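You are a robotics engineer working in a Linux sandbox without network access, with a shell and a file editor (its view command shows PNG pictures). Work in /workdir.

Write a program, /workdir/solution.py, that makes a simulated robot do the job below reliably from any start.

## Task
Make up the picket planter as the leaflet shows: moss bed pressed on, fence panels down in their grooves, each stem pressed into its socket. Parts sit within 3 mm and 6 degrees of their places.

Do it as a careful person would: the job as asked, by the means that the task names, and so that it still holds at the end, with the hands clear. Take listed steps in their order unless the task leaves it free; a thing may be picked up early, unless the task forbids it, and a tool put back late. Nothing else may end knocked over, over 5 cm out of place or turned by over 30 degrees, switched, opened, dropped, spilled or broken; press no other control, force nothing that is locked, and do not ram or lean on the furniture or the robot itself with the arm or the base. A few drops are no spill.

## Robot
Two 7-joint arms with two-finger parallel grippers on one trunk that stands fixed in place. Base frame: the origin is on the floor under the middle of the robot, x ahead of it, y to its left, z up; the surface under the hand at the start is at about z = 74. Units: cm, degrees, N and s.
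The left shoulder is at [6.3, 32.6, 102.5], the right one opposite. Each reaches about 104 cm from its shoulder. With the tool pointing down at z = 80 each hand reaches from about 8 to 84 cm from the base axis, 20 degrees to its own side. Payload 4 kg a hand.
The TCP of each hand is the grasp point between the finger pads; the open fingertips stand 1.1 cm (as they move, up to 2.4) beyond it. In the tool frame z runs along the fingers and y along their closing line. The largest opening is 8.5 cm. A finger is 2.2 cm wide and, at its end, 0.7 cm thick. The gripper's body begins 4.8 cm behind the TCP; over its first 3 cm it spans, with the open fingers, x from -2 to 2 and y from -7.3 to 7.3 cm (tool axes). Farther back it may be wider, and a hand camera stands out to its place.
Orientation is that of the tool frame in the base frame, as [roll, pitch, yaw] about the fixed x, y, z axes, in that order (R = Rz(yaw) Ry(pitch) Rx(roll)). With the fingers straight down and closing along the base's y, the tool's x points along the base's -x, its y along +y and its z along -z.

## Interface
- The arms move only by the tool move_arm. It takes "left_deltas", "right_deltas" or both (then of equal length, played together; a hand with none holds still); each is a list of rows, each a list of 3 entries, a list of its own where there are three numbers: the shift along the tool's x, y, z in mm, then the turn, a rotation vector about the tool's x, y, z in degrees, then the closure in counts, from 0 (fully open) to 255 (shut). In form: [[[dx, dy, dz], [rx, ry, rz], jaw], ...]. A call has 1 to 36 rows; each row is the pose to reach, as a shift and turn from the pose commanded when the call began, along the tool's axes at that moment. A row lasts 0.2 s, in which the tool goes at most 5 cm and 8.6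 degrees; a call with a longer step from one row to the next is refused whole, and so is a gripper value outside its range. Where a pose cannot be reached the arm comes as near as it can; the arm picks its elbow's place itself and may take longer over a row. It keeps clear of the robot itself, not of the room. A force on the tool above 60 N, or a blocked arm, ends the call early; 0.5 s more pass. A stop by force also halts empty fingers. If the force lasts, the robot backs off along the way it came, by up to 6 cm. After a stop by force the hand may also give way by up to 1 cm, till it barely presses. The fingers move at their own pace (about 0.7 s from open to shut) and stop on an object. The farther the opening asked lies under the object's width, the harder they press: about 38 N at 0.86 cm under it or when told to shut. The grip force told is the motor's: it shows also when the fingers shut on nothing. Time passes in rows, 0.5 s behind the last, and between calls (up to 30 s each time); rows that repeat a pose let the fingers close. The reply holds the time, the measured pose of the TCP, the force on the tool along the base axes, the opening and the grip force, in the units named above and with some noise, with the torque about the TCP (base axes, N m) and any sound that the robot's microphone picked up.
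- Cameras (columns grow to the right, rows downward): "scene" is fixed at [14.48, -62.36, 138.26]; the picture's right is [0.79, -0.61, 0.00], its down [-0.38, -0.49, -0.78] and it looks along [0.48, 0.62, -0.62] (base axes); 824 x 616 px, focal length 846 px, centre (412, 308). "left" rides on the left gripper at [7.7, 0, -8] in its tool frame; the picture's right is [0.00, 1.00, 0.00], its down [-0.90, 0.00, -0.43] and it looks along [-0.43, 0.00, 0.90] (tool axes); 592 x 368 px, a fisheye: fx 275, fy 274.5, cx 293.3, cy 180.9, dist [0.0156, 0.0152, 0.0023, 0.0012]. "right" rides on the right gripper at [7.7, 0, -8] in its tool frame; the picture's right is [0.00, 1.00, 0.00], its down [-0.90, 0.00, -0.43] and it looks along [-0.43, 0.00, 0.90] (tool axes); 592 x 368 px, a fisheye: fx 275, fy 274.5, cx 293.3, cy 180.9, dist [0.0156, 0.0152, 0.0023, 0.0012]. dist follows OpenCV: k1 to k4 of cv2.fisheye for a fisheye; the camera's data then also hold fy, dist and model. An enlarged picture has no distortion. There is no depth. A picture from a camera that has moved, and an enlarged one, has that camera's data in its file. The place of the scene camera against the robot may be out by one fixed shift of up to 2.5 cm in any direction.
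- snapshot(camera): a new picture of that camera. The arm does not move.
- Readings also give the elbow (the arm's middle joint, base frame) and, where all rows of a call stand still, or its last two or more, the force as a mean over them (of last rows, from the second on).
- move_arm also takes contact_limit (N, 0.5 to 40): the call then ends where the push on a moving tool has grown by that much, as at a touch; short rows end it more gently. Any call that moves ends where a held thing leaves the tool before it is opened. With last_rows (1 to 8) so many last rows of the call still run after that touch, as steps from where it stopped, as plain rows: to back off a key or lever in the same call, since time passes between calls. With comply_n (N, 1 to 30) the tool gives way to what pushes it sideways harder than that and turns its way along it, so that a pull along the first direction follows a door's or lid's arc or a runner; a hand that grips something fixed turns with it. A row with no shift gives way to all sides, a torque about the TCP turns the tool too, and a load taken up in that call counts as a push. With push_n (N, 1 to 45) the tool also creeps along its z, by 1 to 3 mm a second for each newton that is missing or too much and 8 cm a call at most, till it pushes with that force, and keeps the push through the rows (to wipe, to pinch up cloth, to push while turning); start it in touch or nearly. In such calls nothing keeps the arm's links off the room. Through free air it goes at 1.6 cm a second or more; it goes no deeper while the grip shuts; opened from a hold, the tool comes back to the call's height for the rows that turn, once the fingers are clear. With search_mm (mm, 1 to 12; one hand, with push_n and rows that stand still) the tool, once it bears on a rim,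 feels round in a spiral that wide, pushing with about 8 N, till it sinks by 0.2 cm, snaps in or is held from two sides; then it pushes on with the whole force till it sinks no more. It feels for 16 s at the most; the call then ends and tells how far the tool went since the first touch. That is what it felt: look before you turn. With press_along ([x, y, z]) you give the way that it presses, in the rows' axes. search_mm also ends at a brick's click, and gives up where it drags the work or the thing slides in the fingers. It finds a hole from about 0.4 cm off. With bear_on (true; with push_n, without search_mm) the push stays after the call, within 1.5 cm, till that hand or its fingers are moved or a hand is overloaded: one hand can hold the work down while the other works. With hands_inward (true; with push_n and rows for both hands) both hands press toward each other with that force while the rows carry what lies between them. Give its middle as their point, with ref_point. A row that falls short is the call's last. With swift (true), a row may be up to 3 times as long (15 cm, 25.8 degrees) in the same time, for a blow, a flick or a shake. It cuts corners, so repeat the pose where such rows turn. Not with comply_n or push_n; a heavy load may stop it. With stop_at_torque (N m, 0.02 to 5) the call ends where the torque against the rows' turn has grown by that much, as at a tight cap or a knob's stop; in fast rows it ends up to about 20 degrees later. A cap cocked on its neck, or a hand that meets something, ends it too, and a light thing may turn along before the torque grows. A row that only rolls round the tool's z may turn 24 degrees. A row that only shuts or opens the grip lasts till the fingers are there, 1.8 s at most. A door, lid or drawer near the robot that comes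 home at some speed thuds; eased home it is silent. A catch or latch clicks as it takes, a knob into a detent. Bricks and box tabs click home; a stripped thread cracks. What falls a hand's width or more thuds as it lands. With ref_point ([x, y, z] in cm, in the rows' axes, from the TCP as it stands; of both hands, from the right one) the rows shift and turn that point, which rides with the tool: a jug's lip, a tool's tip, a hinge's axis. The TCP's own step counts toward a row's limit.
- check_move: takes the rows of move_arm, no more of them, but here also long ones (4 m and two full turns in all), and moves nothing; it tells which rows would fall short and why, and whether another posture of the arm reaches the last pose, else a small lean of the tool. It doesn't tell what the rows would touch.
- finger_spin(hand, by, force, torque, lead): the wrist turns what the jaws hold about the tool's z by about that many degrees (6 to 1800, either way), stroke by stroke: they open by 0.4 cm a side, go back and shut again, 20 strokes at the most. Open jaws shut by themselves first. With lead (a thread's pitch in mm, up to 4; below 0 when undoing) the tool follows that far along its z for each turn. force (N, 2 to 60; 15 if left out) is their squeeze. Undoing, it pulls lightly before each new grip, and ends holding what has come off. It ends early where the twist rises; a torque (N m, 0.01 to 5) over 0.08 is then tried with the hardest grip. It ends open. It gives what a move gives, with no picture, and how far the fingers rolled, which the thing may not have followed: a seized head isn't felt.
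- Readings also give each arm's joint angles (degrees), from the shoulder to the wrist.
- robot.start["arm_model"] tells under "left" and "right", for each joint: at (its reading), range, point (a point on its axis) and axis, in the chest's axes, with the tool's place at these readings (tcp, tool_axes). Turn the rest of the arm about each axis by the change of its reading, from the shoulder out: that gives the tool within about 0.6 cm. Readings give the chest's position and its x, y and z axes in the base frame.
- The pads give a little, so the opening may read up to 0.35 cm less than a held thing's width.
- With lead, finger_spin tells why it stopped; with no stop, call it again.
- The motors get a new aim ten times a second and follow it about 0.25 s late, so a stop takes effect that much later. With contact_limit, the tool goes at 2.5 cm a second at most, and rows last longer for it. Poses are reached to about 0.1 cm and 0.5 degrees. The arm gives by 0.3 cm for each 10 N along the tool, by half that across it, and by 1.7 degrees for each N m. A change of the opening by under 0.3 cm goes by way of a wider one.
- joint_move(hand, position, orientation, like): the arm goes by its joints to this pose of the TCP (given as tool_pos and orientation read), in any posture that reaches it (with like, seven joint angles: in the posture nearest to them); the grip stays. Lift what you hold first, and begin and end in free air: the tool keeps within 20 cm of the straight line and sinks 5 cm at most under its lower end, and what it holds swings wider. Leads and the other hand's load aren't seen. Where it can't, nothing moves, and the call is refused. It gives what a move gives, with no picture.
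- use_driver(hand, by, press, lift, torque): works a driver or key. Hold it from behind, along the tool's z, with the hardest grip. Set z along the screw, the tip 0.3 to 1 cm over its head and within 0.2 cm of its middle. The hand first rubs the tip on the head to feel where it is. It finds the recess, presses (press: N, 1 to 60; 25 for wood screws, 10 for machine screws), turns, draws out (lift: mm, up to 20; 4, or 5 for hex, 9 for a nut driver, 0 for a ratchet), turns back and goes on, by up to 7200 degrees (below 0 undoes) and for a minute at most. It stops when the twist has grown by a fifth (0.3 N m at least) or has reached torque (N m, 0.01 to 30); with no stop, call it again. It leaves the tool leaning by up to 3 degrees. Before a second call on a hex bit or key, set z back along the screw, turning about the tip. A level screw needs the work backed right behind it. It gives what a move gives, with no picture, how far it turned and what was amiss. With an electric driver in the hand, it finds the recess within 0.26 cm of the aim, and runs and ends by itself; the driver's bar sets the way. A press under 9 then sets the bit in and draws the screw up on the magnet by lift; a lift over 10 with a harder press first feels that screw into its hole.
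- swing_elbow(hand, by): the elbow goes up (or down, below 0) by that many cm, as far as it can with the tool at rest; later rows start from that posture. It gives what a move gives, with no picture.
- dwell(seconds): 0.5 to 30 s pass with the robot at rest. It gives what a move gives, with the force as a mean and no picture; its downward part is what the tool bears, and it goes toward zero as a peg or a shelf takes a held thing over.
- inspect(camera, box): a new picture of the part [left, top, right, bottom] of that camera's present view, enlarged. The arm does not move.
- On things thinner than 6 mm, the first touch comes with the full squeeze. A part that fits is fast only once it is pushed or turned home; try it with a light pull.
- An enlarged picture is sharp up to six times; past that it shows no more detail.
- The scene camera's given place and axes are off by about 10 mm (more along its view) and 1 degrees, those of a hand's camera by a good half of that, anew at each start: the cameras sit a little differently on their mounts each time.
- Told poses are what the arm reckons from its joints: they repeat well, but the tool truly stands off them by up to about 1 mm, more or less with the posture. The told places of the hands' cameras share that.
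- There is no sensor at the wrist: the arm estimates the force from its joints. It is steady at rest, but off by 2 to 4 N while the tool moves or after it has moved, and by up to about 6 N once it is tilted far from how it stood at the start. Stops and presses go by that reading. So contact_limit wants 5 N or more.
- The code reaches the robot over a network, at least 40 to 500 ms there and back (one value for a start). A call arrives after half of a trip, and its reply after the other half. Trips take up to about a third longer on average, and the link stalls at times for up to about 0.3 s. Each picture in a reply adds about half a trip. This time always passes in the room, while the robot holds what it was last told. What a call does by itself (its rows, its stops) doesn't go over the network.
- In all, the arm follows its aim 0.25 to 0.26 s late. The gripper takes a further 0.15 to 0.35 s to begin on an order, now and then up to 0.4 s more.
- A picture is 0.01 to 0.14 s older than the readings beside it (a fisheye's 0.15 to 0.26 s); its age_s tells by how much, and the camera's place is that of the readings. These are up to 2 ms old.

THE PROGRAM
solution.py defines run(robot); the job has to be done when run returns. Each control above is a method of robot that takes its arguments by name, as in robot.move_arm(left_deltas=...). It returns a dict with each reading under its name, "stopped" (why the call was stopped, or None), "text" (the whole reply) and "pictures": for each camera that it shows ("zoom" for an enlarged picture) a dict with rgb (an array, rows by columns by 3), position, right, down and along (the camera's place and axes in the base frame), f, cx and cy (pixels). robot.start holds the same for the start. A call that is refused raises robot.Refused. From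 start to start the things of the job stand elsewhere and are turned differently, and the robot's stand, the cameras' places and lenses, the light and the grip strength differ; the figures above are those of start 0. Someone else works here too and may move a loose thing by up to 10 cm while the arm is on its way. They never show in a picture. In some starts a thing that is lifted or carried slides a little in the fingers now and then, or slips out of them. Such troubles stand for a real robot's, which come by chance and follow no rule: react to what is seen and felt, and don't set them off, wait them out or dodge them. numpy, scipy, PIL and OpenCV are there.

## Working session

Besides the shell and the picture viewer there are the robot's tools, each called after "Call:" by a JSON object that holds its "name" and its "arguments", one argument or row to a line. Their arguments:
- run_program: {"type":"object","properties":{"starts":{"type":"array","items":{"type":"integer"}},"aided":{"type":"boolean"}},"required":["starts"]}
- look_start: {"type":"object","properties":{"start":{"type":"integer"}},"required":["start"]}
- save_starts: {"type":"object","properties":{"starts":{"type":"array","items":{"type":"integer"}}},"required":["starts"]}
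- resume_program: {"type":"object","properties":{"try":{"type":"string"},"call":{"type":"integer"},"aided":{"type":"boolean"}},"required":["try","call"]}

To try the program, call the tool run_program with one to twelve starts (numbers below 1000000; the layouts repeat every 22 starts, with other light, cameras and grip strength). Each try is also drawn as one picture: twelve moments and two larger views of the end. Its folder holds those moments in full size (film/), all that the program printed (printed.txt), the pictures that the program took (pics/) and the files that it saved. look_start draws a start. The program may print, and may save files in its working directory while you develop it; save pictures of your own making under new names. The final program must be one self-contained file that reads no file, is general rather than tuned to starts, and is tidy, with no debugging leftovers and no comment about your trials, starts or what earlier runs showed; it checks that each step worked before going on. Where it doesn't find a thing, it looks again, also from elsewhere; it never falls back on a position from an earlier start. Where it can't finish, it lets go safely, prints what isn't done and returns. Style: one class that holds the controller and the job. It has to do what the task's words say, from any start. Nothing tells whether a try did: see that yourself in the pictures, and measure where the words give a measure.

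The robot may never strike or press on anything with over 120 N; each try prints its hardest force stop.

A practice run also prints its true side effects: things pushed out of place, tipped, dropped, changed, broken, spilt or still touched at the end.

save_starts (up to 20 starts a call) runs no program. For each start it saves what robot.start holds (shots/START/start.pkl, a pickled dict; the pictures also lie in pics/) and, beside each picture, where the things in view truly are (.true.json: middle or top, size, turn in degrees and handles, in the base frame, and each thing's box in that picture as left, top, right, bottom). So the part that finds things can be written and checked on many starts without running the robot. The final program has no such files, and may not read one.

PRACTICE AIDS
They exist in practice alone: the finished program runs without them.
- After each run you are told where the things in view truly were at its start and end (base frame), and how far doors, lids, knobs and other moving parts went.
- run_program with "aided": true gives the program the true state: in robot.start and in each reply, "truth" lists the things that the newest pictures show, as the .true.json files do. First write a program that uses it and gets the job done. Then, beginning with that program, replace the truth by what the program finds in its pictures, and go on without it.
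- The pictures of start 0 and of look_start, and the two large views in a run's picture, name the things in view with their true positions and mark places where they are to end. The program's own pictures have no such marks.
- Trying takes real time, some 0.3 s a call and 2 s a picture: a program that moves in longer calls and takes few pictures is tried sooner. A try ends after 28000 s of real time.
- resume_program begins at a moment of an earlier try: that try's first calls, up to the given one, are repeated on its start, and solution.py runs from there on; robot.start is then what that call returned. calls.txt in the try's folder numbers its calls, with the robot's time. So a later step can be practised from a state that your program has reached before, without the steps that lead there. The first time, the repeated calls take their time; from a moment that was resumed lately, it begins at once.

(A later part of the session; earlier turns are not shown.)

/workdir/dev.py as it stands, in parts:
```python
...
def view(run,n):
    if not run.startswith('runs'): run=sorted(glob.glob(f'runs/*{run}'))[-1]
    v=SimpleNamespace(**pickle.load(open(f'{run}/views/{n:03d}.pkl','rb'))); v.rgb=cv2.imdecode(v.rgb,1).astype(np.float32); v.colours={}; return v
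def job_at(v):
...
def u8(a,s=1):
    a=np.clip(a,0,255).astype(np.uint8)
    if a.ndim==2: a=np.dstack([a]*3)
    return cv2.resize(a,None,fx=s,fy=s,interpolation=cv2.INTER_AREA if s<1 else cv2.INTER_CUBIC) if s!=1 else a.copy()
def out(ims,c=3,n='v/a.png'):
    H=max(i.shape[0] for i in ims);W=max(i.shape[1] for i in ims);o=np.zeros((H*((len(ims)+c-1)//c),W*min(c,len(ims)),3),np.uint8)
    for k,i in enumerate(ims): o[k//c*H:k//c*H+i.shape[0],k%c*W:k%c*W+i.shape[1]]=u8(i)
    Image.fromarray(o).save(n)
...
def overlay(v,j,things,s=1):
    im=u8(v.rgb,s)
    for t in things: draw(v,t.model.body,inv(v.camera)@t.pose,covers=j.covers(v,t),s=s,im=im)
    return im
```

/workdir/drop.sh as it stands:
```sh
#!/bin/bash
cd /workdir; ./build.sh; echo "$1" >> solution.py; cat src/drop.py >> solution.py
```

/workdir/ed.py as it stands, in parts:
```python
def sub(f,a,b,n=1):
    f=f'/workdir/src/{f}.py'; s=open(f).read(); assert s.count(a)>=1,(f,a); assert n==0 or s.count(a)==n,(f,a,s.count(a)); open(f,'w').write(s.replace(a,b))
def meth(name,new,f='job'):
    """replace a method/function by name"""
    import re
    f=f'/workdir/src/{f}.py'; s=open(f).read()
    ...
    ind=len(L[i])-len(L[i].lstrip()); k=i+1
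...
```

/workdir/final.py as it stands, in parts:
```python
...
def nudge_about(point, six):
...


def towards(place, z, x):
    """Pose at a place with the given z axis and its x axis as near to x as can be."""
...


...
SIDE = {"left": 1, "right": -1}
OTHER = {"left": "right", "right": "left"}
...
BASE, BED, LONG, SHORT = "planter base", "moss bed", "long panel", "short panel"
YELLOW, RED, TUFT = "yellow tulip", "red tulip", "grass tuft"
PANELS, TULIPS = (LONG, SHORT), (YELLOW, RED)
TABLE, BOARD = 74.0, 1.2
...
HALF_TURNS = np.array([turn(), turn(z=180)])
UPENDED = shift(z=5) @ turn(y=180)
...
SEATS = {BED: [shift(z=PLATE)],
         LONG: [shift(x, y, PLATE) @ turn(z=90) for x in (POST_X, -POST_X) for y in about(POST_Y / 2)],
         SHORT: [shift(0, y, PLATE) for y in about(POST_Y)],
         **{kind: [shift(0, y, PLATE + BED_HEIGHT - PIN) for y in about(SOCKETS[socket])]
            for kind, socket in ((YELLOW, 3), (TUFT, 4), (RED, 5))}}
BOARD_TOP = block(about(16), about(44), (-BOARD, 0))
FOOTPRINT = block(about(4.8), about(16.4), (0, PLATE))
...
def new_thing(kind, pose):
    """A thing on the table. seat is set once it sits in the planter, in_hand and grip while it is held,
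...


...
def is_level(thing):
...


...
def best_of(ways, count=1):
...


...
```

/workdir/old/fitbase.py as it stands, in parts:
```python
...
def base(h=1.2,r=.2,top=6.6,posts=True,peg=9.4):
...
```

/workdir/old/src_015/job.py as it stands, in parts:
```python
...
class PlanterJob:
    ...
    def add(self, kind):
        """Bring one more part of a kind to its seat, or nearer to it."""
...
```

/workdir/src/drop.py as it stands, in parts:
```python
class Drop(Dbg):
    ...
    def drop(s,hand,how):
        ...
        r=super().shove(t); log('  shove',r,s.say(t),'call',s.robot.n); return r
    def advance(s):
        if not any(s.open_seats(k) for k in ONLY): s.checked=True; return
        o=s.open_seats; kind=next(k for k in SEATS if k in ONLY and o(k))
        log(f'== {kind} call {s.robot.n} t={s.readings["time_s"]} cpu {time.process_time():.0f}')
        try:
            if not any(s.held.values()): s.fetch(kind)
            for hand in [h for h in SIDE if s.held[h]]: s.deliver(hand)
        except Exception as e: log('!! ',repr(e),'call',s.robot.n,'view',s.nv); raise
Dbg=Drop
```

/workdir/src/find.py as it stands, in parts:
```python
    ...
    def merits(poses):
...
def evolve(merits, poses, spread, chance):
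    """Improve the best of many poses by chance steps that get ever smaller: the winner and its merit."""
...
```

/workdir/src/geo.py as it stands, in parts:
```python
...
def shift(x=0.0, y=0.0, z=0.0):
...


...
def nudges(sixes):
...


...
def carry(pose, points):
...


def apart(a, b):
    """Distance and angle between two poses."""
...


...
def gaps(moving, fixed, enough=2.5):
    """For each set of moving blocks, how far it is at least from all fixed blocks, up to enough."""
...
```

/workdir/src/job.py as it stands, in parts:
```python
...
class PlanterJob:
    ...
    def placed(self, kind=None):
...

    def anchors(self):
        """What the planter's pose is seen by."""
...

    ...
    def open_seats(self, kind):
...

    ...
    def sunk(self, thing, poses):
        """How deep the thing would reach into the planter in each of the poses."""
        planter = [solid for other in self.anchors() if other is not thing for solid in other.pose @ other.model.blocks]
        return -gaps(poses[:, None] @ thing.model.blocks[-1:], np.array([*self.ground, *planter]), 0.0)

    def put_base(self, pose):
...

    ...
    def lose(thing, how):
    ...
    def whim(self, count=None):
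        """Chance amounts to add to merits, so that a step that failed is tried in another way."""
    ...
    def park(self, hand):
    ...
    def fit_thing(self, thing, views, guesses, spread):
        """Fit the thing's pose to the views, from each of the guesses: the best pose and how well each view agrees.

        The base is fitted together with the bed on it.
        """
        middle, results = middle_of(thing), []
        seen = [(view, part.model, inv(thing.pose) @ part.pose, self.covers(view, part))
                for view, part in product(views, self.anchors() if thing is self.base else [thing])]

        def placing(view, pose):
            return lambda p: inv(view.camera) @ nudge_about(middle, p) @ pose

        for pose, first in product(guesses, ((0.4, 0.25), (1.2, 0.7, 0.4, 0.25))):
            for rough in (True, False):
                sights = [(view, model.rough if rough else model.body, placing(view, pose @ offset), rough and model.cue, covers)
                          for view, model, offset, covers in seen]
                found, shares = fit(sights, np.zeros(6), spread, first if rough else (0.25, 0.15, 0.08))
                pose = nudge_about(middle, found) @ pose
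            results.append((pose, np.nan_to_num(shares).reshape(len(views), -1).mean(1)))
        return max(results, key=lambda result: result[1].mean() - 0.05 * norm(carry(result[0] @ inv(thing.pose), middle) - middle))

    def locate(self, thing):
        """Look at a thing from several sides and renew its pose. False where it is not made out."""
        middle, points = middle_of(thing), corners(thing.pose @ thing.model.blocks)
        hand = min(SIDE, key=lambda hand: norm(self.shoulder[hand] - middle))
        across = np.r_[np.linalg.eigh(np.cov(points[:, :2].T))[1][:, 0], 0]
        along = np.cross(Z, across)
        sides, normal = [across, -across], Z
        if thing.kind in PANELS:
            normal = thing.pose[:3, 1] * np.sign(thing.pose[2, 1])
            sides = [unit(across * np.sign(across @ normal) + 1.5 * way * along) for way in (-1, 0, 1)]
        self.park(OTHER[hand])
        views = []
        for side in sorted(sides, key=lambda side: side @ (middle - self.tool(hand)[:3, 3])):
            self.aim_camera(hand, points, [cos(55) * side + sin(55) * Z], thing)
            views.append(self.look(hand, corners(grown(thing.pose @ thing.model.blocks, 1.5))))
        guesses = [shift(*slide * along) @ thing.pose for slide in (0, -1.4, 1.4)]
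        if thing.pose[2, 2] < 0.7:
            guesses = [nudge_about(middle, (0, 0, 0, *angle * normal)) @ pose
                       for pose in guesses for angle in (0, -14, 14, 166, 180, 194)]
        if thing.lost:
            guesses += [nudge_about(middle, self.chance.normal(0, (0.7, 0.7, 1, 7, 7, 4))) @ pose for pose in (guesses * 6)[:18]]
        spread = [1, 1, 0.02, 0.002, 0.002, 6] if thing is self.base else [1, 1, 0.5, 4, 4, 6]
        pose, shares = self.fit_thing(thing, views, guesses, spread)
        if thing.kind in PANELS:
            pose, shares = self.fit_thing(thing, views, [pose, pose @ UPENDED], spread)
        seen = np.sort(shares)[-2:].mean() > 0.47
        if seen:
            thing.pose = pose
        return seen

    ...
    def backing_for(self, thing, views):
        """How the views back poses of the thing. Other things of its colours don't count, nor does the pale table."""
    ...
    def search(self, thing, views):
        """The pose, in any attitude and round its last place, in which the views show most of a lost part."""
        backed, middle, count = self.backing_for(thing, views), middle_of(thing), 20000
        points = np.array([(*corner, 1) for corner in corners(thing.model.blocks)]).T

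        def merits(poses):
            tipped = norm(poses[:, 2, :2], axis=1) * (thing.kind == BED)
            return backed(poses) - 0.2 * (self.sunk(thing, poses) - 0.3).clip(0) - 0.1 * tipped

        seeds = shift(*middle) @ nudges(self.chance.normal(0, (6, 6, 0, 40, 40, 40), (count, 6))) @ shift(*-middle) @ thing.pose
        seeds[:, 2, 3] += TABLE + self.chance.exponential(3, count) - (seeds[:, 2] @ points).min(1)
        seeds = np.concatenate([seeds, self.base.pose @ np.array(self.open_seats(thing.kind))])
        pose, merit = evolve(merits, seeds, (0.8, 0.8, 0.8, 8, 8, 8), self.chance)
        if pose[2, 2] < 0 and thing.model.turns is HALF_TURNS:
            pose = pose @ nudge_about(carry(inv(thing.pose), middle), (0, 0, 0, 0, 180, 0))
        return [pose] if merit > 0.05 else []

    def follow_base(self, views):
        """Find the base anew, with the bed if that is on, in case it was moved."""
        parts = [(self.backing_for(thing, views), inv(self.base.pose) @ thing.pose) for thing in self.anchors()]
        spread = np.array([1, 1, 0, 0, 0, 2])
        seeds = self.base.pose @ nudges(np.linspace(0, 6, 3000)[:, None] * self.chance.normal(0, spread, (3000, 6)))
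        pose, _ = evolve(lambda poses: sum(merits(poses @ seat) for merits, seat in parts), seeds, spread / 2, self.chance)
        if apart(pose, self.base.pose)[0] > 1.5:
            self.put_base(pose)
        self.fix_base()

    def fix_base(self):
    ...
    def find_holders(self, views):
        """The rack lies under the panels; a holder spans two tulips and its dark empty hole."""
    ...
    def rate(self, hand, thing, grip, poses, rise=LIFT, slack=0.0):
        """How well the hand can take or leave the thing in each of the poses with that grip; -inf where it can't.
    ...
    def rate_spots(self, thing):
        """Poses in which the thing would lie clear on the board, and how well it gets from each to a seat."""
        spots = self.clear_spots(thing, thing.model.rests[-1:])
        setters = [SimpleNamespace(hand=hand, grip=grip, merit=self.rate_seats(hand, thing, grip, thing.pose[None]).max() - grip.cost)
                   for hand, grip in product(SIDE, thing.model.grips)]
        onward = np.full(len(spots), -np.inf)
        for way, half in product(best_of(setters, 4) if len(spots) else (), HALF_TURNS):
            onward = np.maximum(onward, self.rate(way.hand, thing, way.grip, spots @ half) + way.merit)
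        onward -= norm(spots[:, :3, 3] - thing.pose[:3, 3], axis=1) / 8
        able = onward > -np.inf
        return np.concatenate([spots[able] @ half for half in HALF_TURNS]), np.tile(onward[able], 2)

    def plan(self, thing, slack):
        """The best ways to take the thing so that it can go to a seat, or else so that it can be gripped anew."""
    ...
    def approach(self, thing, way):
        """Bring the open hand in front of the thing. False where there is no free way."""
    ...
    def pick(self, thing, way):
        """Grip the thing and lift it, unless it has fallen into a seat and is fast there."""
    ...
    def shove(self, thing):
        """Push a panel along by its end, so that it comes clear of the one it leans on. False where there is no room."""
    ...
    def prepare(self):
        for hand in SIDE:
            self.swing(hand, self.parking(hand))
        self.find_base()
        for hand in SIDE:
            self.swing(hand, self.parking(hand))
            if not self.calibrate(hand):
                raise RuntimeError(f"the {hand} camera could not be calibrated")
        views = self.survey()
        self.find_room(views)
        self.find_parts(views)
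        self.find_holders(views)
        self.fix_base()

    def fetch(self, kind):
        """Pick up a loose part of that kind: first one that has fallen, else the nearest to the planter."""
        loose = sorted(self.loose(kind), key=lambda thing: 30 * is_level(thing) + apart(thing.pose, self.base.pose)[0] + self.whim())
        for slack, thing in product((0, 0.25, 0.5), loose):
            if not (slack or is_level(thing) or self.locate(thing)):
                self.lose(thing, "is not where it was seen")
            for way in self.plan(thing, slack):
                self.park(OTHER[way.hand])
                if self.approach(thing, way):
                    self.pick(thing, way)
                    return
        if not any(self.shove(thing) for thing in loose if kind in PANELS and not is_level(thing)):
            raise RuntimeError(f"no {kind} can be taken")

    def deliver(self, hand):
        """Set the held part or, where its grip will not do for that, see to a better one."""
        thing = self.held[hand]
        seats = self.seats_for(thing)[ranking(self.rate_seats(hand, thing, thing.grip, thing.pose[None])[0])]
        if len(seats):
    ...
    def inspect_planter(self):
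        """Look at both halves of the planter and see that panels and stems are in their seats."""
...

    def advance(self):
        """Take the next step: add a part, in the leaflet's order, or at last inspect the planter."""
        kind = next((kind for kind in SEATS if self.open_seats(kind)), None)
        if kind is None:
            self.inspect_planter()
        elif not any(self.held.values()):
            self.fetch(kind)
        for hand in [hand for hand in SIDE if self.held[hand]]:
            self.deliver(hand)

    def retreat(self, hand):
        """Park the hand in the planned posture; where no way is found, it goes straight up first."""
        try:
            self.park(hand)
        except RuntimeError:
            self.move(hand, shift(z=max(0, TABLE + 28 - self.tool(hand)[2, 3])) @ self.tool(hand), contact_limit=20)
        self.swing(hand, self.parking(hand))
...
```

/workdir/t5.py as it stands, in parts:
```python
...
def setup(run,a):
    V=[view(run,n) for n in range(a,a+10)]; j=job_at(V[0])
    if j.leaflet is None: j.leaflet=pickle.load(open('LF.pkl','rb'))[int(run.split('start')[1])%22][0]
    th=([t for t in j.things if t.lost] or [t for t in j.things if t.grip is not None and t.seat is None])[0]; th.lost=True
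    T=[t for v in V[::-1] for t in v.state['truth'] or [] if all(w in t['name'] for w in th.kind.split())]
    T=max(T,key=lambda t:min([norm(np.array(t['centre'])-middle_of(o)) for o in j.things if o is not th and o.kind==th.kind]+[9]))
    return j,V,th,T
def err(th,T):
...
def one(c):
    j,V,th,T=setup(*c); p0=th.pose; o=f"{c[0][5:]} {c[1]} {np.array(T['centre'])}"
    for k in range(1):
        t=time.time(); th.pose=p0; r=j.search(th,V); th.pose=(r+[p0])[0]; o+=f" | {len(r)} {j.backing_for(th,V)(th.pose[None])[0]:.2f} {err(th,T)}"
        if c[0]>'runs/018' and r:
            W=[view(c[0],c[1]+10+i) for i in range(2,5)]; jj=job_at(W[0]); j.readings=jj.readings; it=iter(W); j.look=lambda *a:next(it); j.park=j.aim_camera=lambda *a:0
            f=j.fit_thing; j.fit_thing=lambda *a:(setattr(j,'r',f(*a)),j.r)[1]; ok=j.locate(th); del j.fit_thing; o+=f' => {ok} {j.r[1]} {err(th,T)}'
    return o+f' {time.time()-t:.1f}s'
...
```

```bash
cd /workdir && python - <<'E'
s=open('t5.py').read()
s=s.replace("    return j,V,th,T","    if not j.placed(BED) and th.kind!=BED:\n        f=new_thing(BASE,j.base.pose); f.model=SimpleNamespace(**{**vars(f.model),'blocks':FOOTPRINT[None]}); f.seat=np.eye(4); j.things.append(f)\n    return j,V,th,T")
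open('t5.py','w').write(s)
E
export OMP_NUM_THREADS=1; python t5.py 'runs/01[89]*' | cut -c1-220
```

```text
015_start48 35 [52.9 29.2 78.4] | 1 0.22 d=[-0.32 -0.88  0.41] yaw -0/0 tilt 51/50 1.8s
015_start51 25 [44.1 14.5 77.6] | 1 0.20 d=[-0.05 -0.38 -0.2 ] yaw -1/0 tilt 28/34 2.0s
016_start64 28 [48.  14.8 78. ] | 1 0.11 d=[-0.14  0.11 -0.63] yaw -11/-11 tilt 14/13 1.9s
018_start48 20 [52.1 20.3 77.7] | 1 0.24 d=[-0.29 -0.19 -0.24] yaw 0/0 tilt 35/34 => True [0.66 0.68 0.61] d=[ 0.04  0.02 -0.06] yaw 0/0 tilt 34/34 7.7s
018_start48 41 [53.4 29.8 77.6] | 1 0.28 d=[-0.21  0.07 -0.13] yaw -1/0 tilt 31/34 => True [0.   0.77 0.82] d=[-0.12  0.29  0.38] yaw -1/0 tilt 146/34 6.2s
018_start51 20 [42.9 13.  78.1] | 1 0.22 d=[ 0.06 -0.18 -0.59] yaw -0/0 tilt 4/2 => True [0.51 0.8  0.87] d=[-0.09 -0.   -0.2 ] yaw -0/0 tilt 2/2 7.7s
018_start51 36 [43.6 12.5 76.8] | 1 0.42 d=[ 0.03 -0.57  0.08] yaw -3/-2 tilt 85/90 => True [0.71 0.82 0.25] d=[ 0.04 -0.19 -0.1 ] yaw -2/-2 tilt 91/90 11.5s
018_start64 20 [ 50.6 -17.6  79.7] | 0 -0.05 d=[-0.11 -0.03 -7.09] yaw -90/-90 tilt 0/0 1.7s
018_start64 33 [ 50.6 -17.6  79.7] | 1 0.41 d=[  5.12 -40.41   3.92] yaw -1/-90 tilt 88/0 => True [0.83 0.58 0.58] d=[  5.12 -39.59   3.04] yaw -4/-90 tilt 91/0 11.9s
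018_start64 49 [ 50.6 -17.6  79.7] | 1 0.31 d=[  1.35 -44.96   3.09] yaw -2/-90 tilt 60/0 => False [0.29 0.23 0.36] d=[  1.35 -44.96   3.09] yaw -2/-90 tilt 60/0 10.4s
019_start48 23 [51.9 22.9 76.8] | 1 0.39 d=[-0.22 -0.26  0.15] yaw -9/-11 tilt 83/90 => True [0.75 0.94 0.89] d=[ 0.04 -0.21 -0.  ] yaw -11/-11 tilt 90/90 10.1s
019_start48 42 [ 55.6 -12.5  79.7] | 0 -0.03 d=[-0.01 -0.07 -7.04] yaw -90/-90 tilt 0/0 1.8s
019_start48 95 [52.9 31.6 76.8] | 1 0.51 d=[-0.19 -0.38  0.81] yaw -1/1 tilt 85/90 => True [0.75 0.   0.89] d=[-0.   -0.18  0.01] yaw 1/1 tilt 90/90 8.9s
019_start48 114 [ 48.8 -12.3  79.7] | 0 -0.06 d=[ 0.23  0.12 -6.84] yaw -90/87 tilt 0/0 2.1s
019_start48 141 [53.  30.6 76.8] | 1 0.56 d=[-0.22  0.22  0.24] yaw -0/0 tilt 86/90 => False [0.84 0.   0.  ] d=[-0.22  0.22  0.24] yaw -0/0 tilt 86/90 8.7s
019_start51 23 [42.6 10.8 78.3] | 1 0.29 d=[-0.04 -0.74  0.36] yaw -1/0 tilt 55/51 => True [0.64 0.74 0.81] d=[ 0.04 -0.63  0.49] yaw -0/0 tilt 129/51 9.7s
019_start51 47 [ 45.6 -22.6  79.7] | 0 -0.03 d=[ 0.19  0.07 -7.06] yaw 90/-90 tilt 0/0 2.1s
019_start51 79 [ 38.4 -22.6  79.7] | 0 -0.04 d=[-0.17 -0.05 -7.1 ] yaw -90/-90 tilt 0/0 1.8s
019_start51 103 [42.1 25.3 76.8] | 1 0.45 d=[-0.06 -0.25  1.06] yaw 7/8 tilt 80/90 => True [0.79 0.5  0.  ] d=[-0.08  0.06 -0.02] yaw 8/8 tilt 91/90 9.2s
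019_start64 23 [48.2 18.7 79.5] | 1 0.18 d=[ 0.06 -0.12 -0.31] yaw -3/-3 tilt 3/0 => True [0.83 0.79 0.37] d=[ 0.06  0.12 -0.17] yaw -3/-3 tilt 0/0 6.8s
019_start64 49 [50.4 21.6 79.4] | 1 0.21 d=[ 0.01 -0.2  -0.15] yaw -2/-2 tilt 11/11 => True [0.76 0.53 0.74] d=[ 0.02  0.07 -0.1 ] yaw -2/-2 tilt 12/11 5.8s
019_start64 73 [47.9 26.2 78.1] | 1 0.13 d=[ 0.06 -0.02 -1.23] yaw 0/0 tilt 8/4 => True [0.81 0.   0.68] d=[ 0.05  0.15 -0.18] yaw -0/0 tilt 4/4 5.7s
019_start64 92 [47.8 26.8 76.8] | 1 0.40 d=[ 0.09 -0.63  1.1 ] yaw -0/-1 tilt 80/90 => False [0.75 0.   0.  ] d=[ 0.09 -0.63  1.1 ] yaw -0/-1 tilt 80/90 7.6s
019_start64 111 [ 43.4 -17.6  79.7] | 1 0.13 d=[-0.12 -0.8  -3.6 ] yaw 83/-90 tilt 32/0 => True [0.52 0.6  0.31] d=[ 0.22  0.24 -1.9 ] yaw -89/-90 tilt 7/0 6.5s
019_start74 23 [43.2 18.8 76.8] | 1 0.42 d=[-0.05  0.    0.52] yaw -2/-2 tilt 83/90 => True [0.38 0.53 0.81] d=[-0.26 -0.74  0.36] yaw -3/-2 tilt 92/90 9.5s
019_start74 42 [ 45.8 -17.8  83.7] | 1 0.11 d=[-0.29 -0.64 -1.6 ] yaw 89/89 tilt 9/9 => True [0.72 0.9  0.52] d=[-0.37 -0.01 -0.54] yaw 89/89 tilt 9/9 7.1s
019_start74 199 [45.7 -2.3 79.7] | 0 0.00 d=[ 0.16  0.04 -0.88] yaw -90/-90 tilt 0/180 1.8s
```

```bash
cd /workdir && cat > t.py <<'E'
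from dev import *
ims=[]
for n in (124,125,330,331):
    v=view('021_start81',n); j=job_at(v); ims.append(overlay(v,j,j.anchors()))
out(ims,2)
E
python t.py
```

```text
(no output)
```

View /workdir/v/a.png

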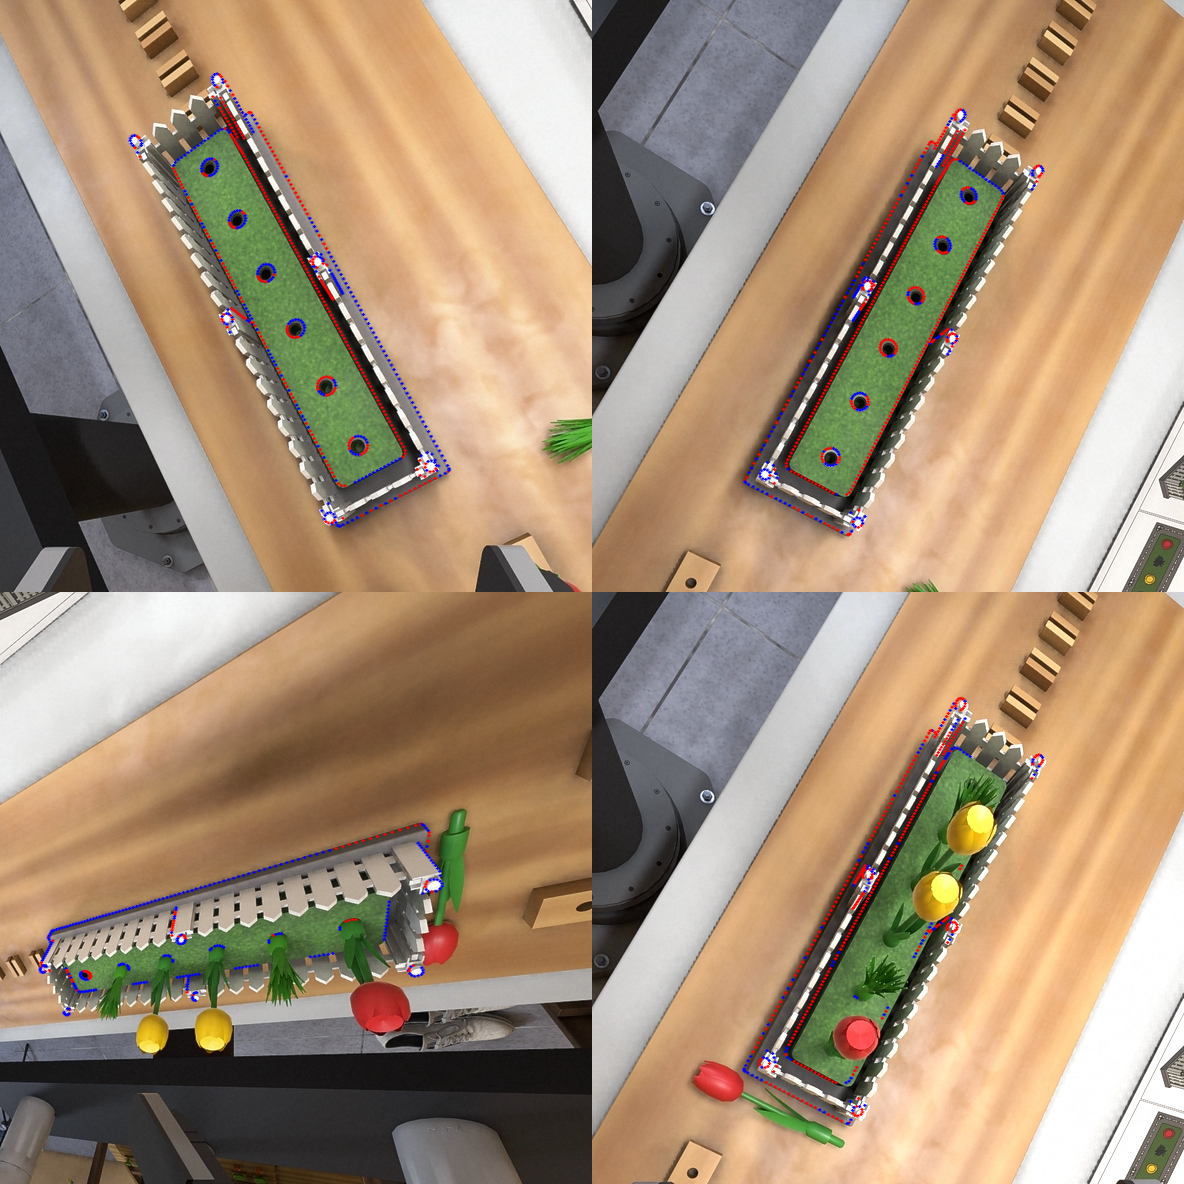

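```bash
cd /workdir && python - <<'E'
from ed import *
meth('follow_base','''
    def follow_base(self, views):
        """Find the base anew, with the bed if that is on, in case it was moved."""
        parts = [(self.backing_for(thing, views), inv(self.base.pose) @ thing.pose) for thing in self.anchors()]
        spread = np.array([1, 1, 0, 0, 0, 2])
        seeds = self.base.pose @ nudges(np.linspace(0, 6, 3000)[:, None] * self.chance.normal(0, spread, (3000, 6)))
        pose, _ = evolve(lambda poses: sum(merits(poses @ seat) for merits, seat in parts), seeds, spread / 2, self.chance)
        moved = apart(pose, self.base.pose)[0] > 1.5
        self.fix_base(pose if moved else self.base.pose, needed=moved)
''')
meth('fix_base','''
    def fix_base(self, guess, needed=True):
        self.put_base(shift(z=TABLE + BOARD - guess[2, 3]) @ guess)
        if not self.locate(self.base) and needed:
            raise RuntimeError("the planter base could not be made out")
        self.put_base(self.base.pose)
''')
sub('job','''        self.find_holders(views)
        self.fix_base()''','''        self.find_holders(views)
        self.fix_base(self.base.pose)''')
sub('job','''        return max(results, key=lambda result: result[1].mean() - 0.05 * norm(carry(result[0] @ inv(thing.pose), middle) - middle))
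''','''        poses, shares = map(np.array, zip(*results))
        moved = norm((poses @ inv(thing.pose) @ np.r_[middle, 1])[:, :3] - middle, axis=1)
        best = np.argmax(shares.mean(1) - 0.05 * moved - 0.2 * self.sunk(thing, poses) + 0.04 * poses[:, 2, 2])
        return poses[best], shares[best]
''')
sub('job','''        return -gaps(poses[:, None] @ thing.model.blocks[-1:], np.array([*self.ground, *planter]), 0.0)''',
'''        return -gaps(poses[:, None] @ thing.model.blocks[-1:], np.array([*self.ground, *planter]), -0.3) - 0.3''')
sub('job','''"""How deep the thing would reach into the planter in each of the poses."""''','''"""How deep the thing would reach into the ground or the planter in each of the poses, beyond a graze."""''')
sub('job','0.2 * (self.sunk(thing, poses) - 0.3).clip(0)','0.2 * self.sunk(thing, poses)')
sub('job','''        seen = np.sort(shares)[-2:].mean() > 0.47
''','''        seen = np.sort(shares)[-2:].mean() > 0.47 and self.sunk(thing, pose[None])[0] < 0.6
''')
sub('job','''        for way, half in product(best_of(setters, 4) if len(spots) else (), HALF_TURNS):
            onward = np.maximum(onward, self.rate(way.hand, thing, way.grip, spots @ half) + way.merit)
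''','''        for way, half in product(best_of(setters, 40) if len(spots) else (), HALF_TURNS):
            if (spots[0] @ half @ way.grip.tool)[2, 2] < -0.3:
                onward = np.maximum(onward, self.rate(way.hand, thing, way.grip, spots @ half) + way.merit)
''')
sub('parts','''BOARD_TOP = block''','''STAGES = (BED,), PANELS, (YELLOW, TUFT, RED)
BOARD_TOP = block''')
meth('fetch','''
    def fetch(self, kind):
        """Pick up a loose part of that kind: first one that has fallen, else the nearest to the planter.

        A panel that can't be gripped is pushed clear instead. False where nothing can be done.
        """
        loose = sorted(self.loose(kind),
                       key=lambda thing: 30 * is_level(thing) + apart(thing.pose, self.base.pose)[0] + self.whim())
        for slack, thing in product((0, 0.25, 0.5), loose):
            if not (slack or is_level(thing) or self.locate(thing)):
                self.lose(thing, "is not where it was seen")
            for way in self.plan(thing, slack):
                self.park(OTHER[way.hand])
                if self.approach(thing, way):
                    self.pick(thing, way)
                    return True
        return any(self.shove(thing) for thing in loose if kind in PANELS and not is_level(thing))
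''')
meth('advance','''
    def advance(self):
        """Add a part, in the leaflet's order, or at last inspect the planter.

        Where a part stays out of reach, the others of its stage go first; they may be what hems it in.
        """
        kinds = [kind for kind in SEATS if self.open_seats(kind)]
        if not kinds:
            self.inspect_planter()
        elif not any(self.held.values()):
            stage = [kind for kind in kinds if any(kind in stage and kinds[0] in stage for stage in STAGES)]
            if not any(self.fetch(kind) for kind in stage[:1 if self.setbacks < 2 else None]):
                raise RuntimeError(f"no {kinds[0]} can be taken")
        for hand in [hand for hand in SIDE if self.held[hand]]:
            self.deliver(hand)
''')
E
grep -n "def gaps" -A16 src/geo.py | head -5
export OMP_NUM_THREADS=1; time python t14.py 021_start78 164 YELLOW | tail -5;  time python t14.py 021_start81 319 RED | grep "plan\|^[0-9]*$"
```

```text
98:def gaps(moving, fixed, enough=2.5):
99-    """For each set of moving blocks, how far it is at least from all fixed blocks, up to enough."""
100-    def separation(axes, a, b):
101-        reach = abs(axes @ a[..., :3, :3]).sum(-1) + abs(axes @ b[..., :3, :3]).sum(-1)
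102-        return (abs(axes @ (a - b)[..., :3, 3:])[..., 0] - reach).max(-1)
plan 0.25 []
0.5 right 21.4 False 1.27 [2.15 0.   2.3 ] 33.56653179785593 -inf
0.5 right 24.7 False 1.27 [2.38 0.   1.46] 36.26277364763149 -inf
plan 0.5 [('right', np.float64(33.287449078141776)), ('right', np.float64(32.65035759458401))]
106
plan 0 [('left', np.float64(94.6341712211057)), ('left', np.float64(84.44145454816771)), ('left', np.float64(78.85333120588217)), ('right', np.float64(78.03625336914553))]
plan 0.25 [('left', np.float64(94.6341712211057)), ('left', np.float64(84.6261712211057)), ('left', np.float64(81.06050064572335)), ('right', np.float64(80.5052308782372))]
plan 0.5 [('left', np.float64(94.6341712211057)), ('left', np.float64(84.6261712211057)), ('left', np.float64(81.29283788777235)), ('right', np.float64(79.10819143636408))]
174
real	0m5.958s
user	0m5.722s
sys	0m0.073s

real	0m11.857s
user	0m10.684s
sys	0m0.115s
```

```bash
cd /workdir && python - <<'E'
from ed import *
sub('parts','''STAGES = (BED,), PANELS, (YELLOW, TUFT, RED)
''','''STAGE = {BED: 1, LONG: 2, SHORT: 2, YELLOW: 3, TUFT: 3, RED: 3}
''')
sub('job','''            stage = [kind for kind in kinds if any(kind in stage and kinds[0] in stage for stage in STAGES)]
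            if not any(self.fetch(kind) for kind in stage[:1 if self.setbacks < 2 else None]):
''','''            due = [kind for kind in kinds if STAGE[kind] == STAGE[kinds[0]]] if self.setbacks > 1 else kinds[:1]
            if not any(self.fetch(kind) for kind in due):
''')
sub('job','''            pose = pose @ nudge_about(carry(inv(thing.pose), middle), (0, 0, 0, 0, 180, 0))
        return''','''            pose = pose @ nudge_about(carry(inv(thing.pose), middle), (0, 0, 0, 0, 180, 0))
        on_board = towards((*pose[:2, 3], TABLE + BOARD), Z, pose[:3, 0])
        if thing.kind == BED and np.dot(apart(pose, on_board), (1, 0.1)) < 1.2:
            pose = on_board
        return''')
sub('job','''        if thing.lost:
            guesses += [nudge_about(middle, self.chance.normal(0, (0.7, 0.7, 1, 7, 7, 4))) @ pose for pose in (guesses * 6)[:18]]
        spread = [1, 1, 0.02, 0.002, 0.002, 6] if thing is self.base else [1, 1, 0.5, 4, 4, 6]
''','''        free = not (thing.kind in (BASE, BED) and is_level(thing))
        spread = [1, 1, 0.5, 4, 4, 6] if free else [1, 1, 0.02, 0.002, 0.002, 6]
        if thing.lost:
            scatter = (0.7, 0.7, free, 7 * free, 7 * free, 4)
            guesses += [nudge_about(middle, self.chance.normal(0, scatter)) @ pose for pose in (guesses * 6)[:18]]
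''')
s=open('src/drop.py').read()
i=s.index('    def advance(s):'); s=s[:i]+'Dbg=Drop\n'
open('src/drop.py','w').write(s)
E
export OMP_NUM_THREADS=1; cat > t16.py <<'E'
from dev import *
from t5 import setup,err
for run,a,k in (('runs/021_start76',20,2),('runs/021_start76',37,2),('runs/021_start76',62,2),('runs/020_start80',20,2),('runs/021_start76',146,3),('runs/021_start76',108,3)):
    j,V,th,T=setup(run,a); r=j.search(th,V); th.pose=r[0]; o=f"{run} {a} {th.kind} {err(th,T)}"
    W=[view(run,a+10+i) for i in range(k)]; jj=job_at(W[0]); j.readings=jj.readings; it=iter(W); j.look=lambda *a:next(it); j.park=j.aim_camera=lambda *a:0
    f=j.fit_thing; j.fit_thing=lambda *a:(setattr(j,'r',f(*a)),j.r)[1]; ok=j.locate(th); print(o,f' => {ok} {j.r[1]} {err(th,T)}',flush=True)
E
python t16.py; python t5.py 'runs/01[89]*' | grep "=>" | sed 's/.*=>//' | cut -c1-120
```

```text
runs/021_start76 20 moss bed d=[-0.16 -0.22  0.13] yaw 1/-90 tilt 1/0  => True [0.98 0.52] d=[-0.09 -0.08  0.08] yaw 0/-90 tilt 1/0
runs/021_start76 37 moss bed d=[-0.19 -0.44 -0.17] yaw 1/-89 tilt 0/0  => True [0.82 0.58] d=[-0.06 -0.07  0.09] yaw 1/-89 tilt 5/0
runs/021_start76 62 moss bed d=[-0.48  0.61  0.  ] yaw -0/89 tilt 0/0  => True [0.39 0.87] d=[-0.05  0.1  -0.01] yaw -1/89 tilt 0/0
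runs/020_start80 20 moss bed d=[-0.21  0.14  0.  ] yaw -0/-90 tilt 0/0  => True [0.39 0.86] d=[ 0.07  0.1  -0.01] yaw 0/-90 tilt 0/0
runs/021_start76 146 short panel d=[-0.91 -0.16  0.18] yaw 86/-2 tilt 86/90  => False [0.37 0.33 0.46] d=[-0.91 -0.16  0.18] yaw 86/-2 tilt 86/90
runs/021_start76 108 short panel d=[-0.1   0.16 -0.44] yaw 4/0 tilt 79/68  => True [0.88 0.57 0.68] d=[-0.15  0.18  0.08] yaw 0/0 tilt 69/68
 True [0.66 0.68 0.61] d=[ 0.04  0.02 -0.06] yaw 0/0 tilt 34/34 8.4s
 True [0.   0.63 0.83] d=[-0.11 -0.14 -0.24] yaw -0/0 tilt 34/34 7.2s
 True [0.51 0.8  0.87] d=[-0.09 -0.   -0.2 ] yaw -0/0 tilt 2/2 7.7s
 True [0.71 0.82 0.25] d=[ 0.04 -0.19 -0.1 ] yaw -2/-2 tilt 91/90 11.8s
 True [0.83 0.58 0.58] d=[  5.12 -39.59   3.04] yaw -4/-90 tilt 91/0 12.0s
 False [0.27 0.23 0.27] d=[  1.35 -44.96   3.09] yaw -2/-90 tilt 60/0 10.9s
 True [0.75 0.94 0.89] d=[ 0.04 -0.21 -0.  ] yaw -11/-11 tilt 90/90 12.1s
 True [0.75 0.   0.89] d=[-0.   -0.18  0.01] yaw 1/1 tilt 90/90 10.8s
 False [0.84 0.   0.  ] d=[-0.22  0.22  0.24] yaw -0/0 tilt 86/90 9.6s
 True [0.64 0.74 0.81] d=[ 0.04 -0.63  0.49] yaw -0/0 tilt 129/51 10.5s
 True [0.79 0.5  0.  ] d=[-0.08  0.06 -0.02] yaw 8/8 tilt 91/90 9.9s
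 True [0.83 0.79 0.37] d=[ 0.06  0.12 -0.17] yaw -3/-3 tilt 0/0 7.8s
 True [0.76 0.53 0.74] d=[ 0.02  0.07 -0.1 ] yaw -2/-2 tilt 12/11 7.3s
 True [0.81 0.   0.68] d=[ 0.05  0.15 -0.18] yaw -0/0 tilt 4/4 6.9s
 False [0.75 0.   0.  ] d=[ 0.09 -0.63  1.1 ] yaw -0/-1 tilt 80/90 9.4s
 False [0.33 0.38 0.42] d=[-0.12 -0.8  -3.6 ] yaw 83/-90 tilt 32/0 8.0s
 True [0.38 0.53 0.81] d=[-0.26 -0.74  0.36] yaw -3/-2 tilt 92/90 11.4s
 True [0.72 0.9  0.52] d=[-0.37 -0.01 -0.54] yaw 89/89 tilt 9/9 7.9s
```

```bash
cd /workdir && python - <<'E'
from ed import *
sub('job','''            guesses = [nudge_about(middle, (0, 0, 0, *angle * normal)) @ pose
                       for pose in guesses for angle in (0, -14, 14, 166, 180, 194)]
''','''            angles = np.add.outer(range(0, 360, 90 if thing.kind == SHORT else 180), (0, -14, 14)).ravel()
            guesses = [nudge_about(middle, (0, 0, 0, *angle * normal)) @ pose for pose in guesses for angle in angles]
''')
E
export OMP_NUM_THREADS=1; python t16.py | tail -2; cat > t.py <<'E'
from dev import *
from t5 import setup,err
run,a='runs/019_start51',23
j,V,th,T=setup(run,a); r=j.search(th,V); th.pose=r[0]
W=[view(run,a+12+i) for i in range(3)]; jj=job_at(W[0]); j.readings=jj.readings; it=iter(W); j.look=lambda *a:next(it); j.park=j.aim_camera=lambda *a:0
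p0=th.pose; j.locate(th); p=th.pose; ims=[]
for g in (p,p@UPENDED,p0):
    th.pose,sh=j.fit_thing(th,W,[g],[1,1,.5,4,4,6]); print(sh,err(th,T)); ims+=[u8(overlay(v,j,[th]),.66) for v in W]
out(ims[:6],3)
E
python t.py
```

```text
runs/021_start76 146 short panel d=[-0.91 -0.16  0.18] yaw 86/-2 tilt 86/90  => True [0.8  0.68 0.69] d=[-0.1  -0.88  0.13] yaw -2/-2 tilt 90/90
runs/021_start76 108 short panel d=[-0.1   0.16 -0.44] yaw 4/0 tilt 79/68  => True [0.88 0.57 0.68] d=[-0.15  0.18  0.08] yaw 0/0 tilt 69/68
[0.64 0.74 0.81] d=[ 0.04 -0.63  0.49] yaw -0/0 tilt 129/51
[0.82 0.63 0.47] d=[ 0.05  0.14 -0.15] yaw -0/0 tilt 50/51
[0.82 0.62 0.47] d=[ 0.05  0.14 -0.16] yaw -0/0 tilt 50/51
```

View /workdir/v/a.png

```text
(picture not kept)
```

```bash
cd /workdir && export OMP_NUM_THREADS=1; cat > t.py <<'E'
from dev import *
from t5 import setup,err
run,a='runs/021_start76',146
j,V,th,T=setup(run,a); r=j.search(th,V); th.pose=r[0]
W=[view(run,a+10+i) for i in range(3)]; jj=job_at(W[0]); j.readings=jj.readings; it=iter(W); j.look=lambda *a:next(it); j.park=j.aim_camera=lambda *a:0
p0=th.pose; j.locate(th); p=th.pose; ims=[]; print(T)
for g in (p,p@UPENDED):
    th.pose,sh=j.fit_thing(th,W,[g],[1,1,.5,4,4,6]); print(sh,err(th,T)); ims+=[u8(overlay(v,j,[th]),.66) for v in W]
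out(ims[:6],3)
E
python t.py
```

```text
{'name': 'short fence panel', 'centre': [45.7, -5.3, 80.4], 'size': [6.3, 0.3, 5.8], 'yaw': -2.0, 'tilt': 90, 'foot_top_z': [80.2, 80.6]}
[0.8  0.68 0.69] d=[-0.1  -0.88  0.13] yaw -2/-2 tilt 90/90
[0.88 0.76 0.47] d=[-0.07  0.08  0.  ] yaw -2/-2 tilt 87/90
```

View /workdir/v/a.png

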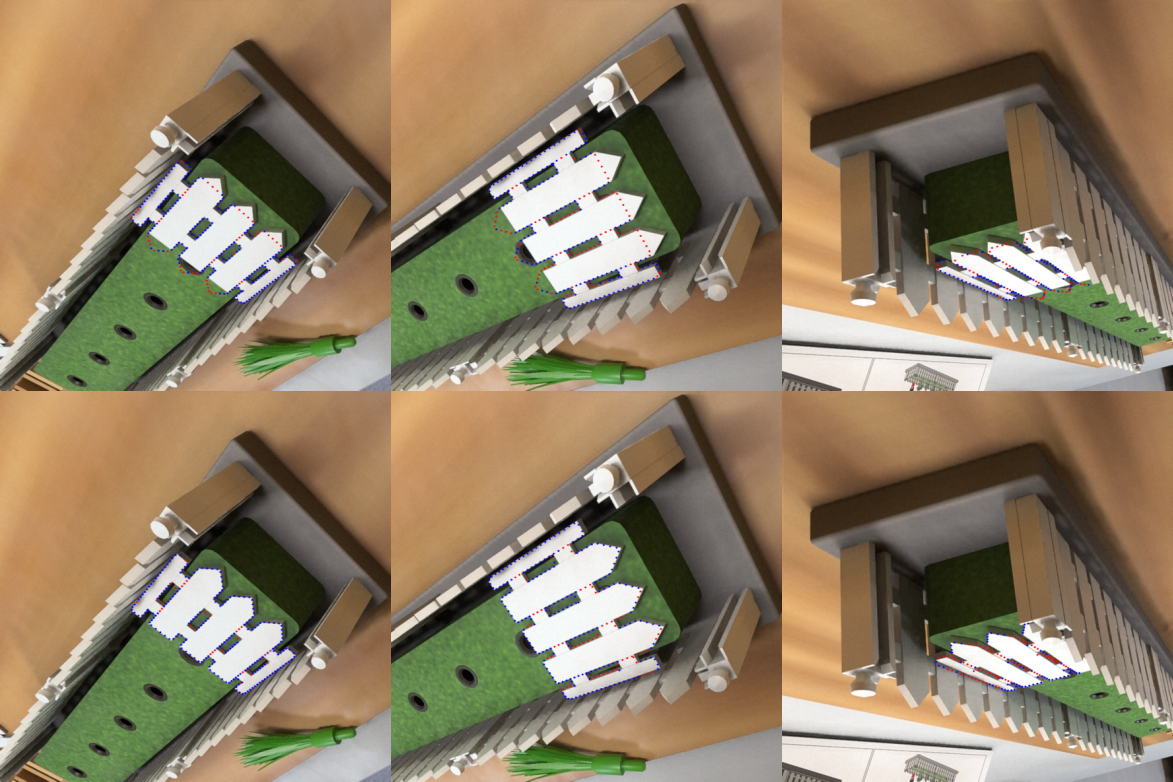

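```bash
cd /workdir && python - <<'E'
from ed import *
sub('job','''            pose, shares = self.fit_thing(thing, views, [pose, pose @ UPENDED], spread)
''','''            twins = pose, pose @ UPENDED
            votes = [sum(self.fit_thing(thing, [view], [twin], spread)[1][0] for view in views) + twin[2, 2] / 8 for twin in twins]
            pose, shares = self.fit_thing(thing, views, [twins[np.argmax(votes)]], spread)
''')
s=open('t5.py').read()
s=s.replace("for i in range(2,5)]","for i in (range(2,5) if c[0]<'runs/019' else range(3))]")
open('t5.py','w').write(s)
E
export OMP_NUM_THREADS=1; python t16.py | tail -2; python t5.py 'runs/0[12][0189]*' | grep "=>" | sed 's/\[.*=>//' | cut -c1-120
```

```text
runs/021_start76 146 short panel d=[-0.91 -0.16  0.18] yaw 86/-2 tilt 86/90  => True [0.88 0.76 0.47] d=[-0.07  0.08  0.  ] yaw -2/-2 tilt 87/90
runs/021_start76 108 short panel d=[-0.1   0.16 -0.44] yaw 4/0 tilt 79/68  => True [0.88 0.57 0.68] d=[-0.15  0.18  0.08] yaw 0/0 tilt 69/68Traceback (most recent call last):
  File "/workdir/t5.py", line 31, in <module>
    for l in Pool(2).imap(one,OLD+cases(sys.argv[1] if sys.argv[1:] else 'runs/018*')): print(l,flush=True)
                                  ~~~~~^^^^^^^^^^^^^^^^^^^^^^^^^^^^^^^^^^^^^^^^^^^^^^
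  File "/workdir/t5.py", line 7, in cases
    L=open(run+'/log.txt').read()
      ~~~~^^^^^^^^^^^^^^^^
FileNotFoundError: [Errno 2] No such file or directory: 'runs/011_start27/log.txt'
```

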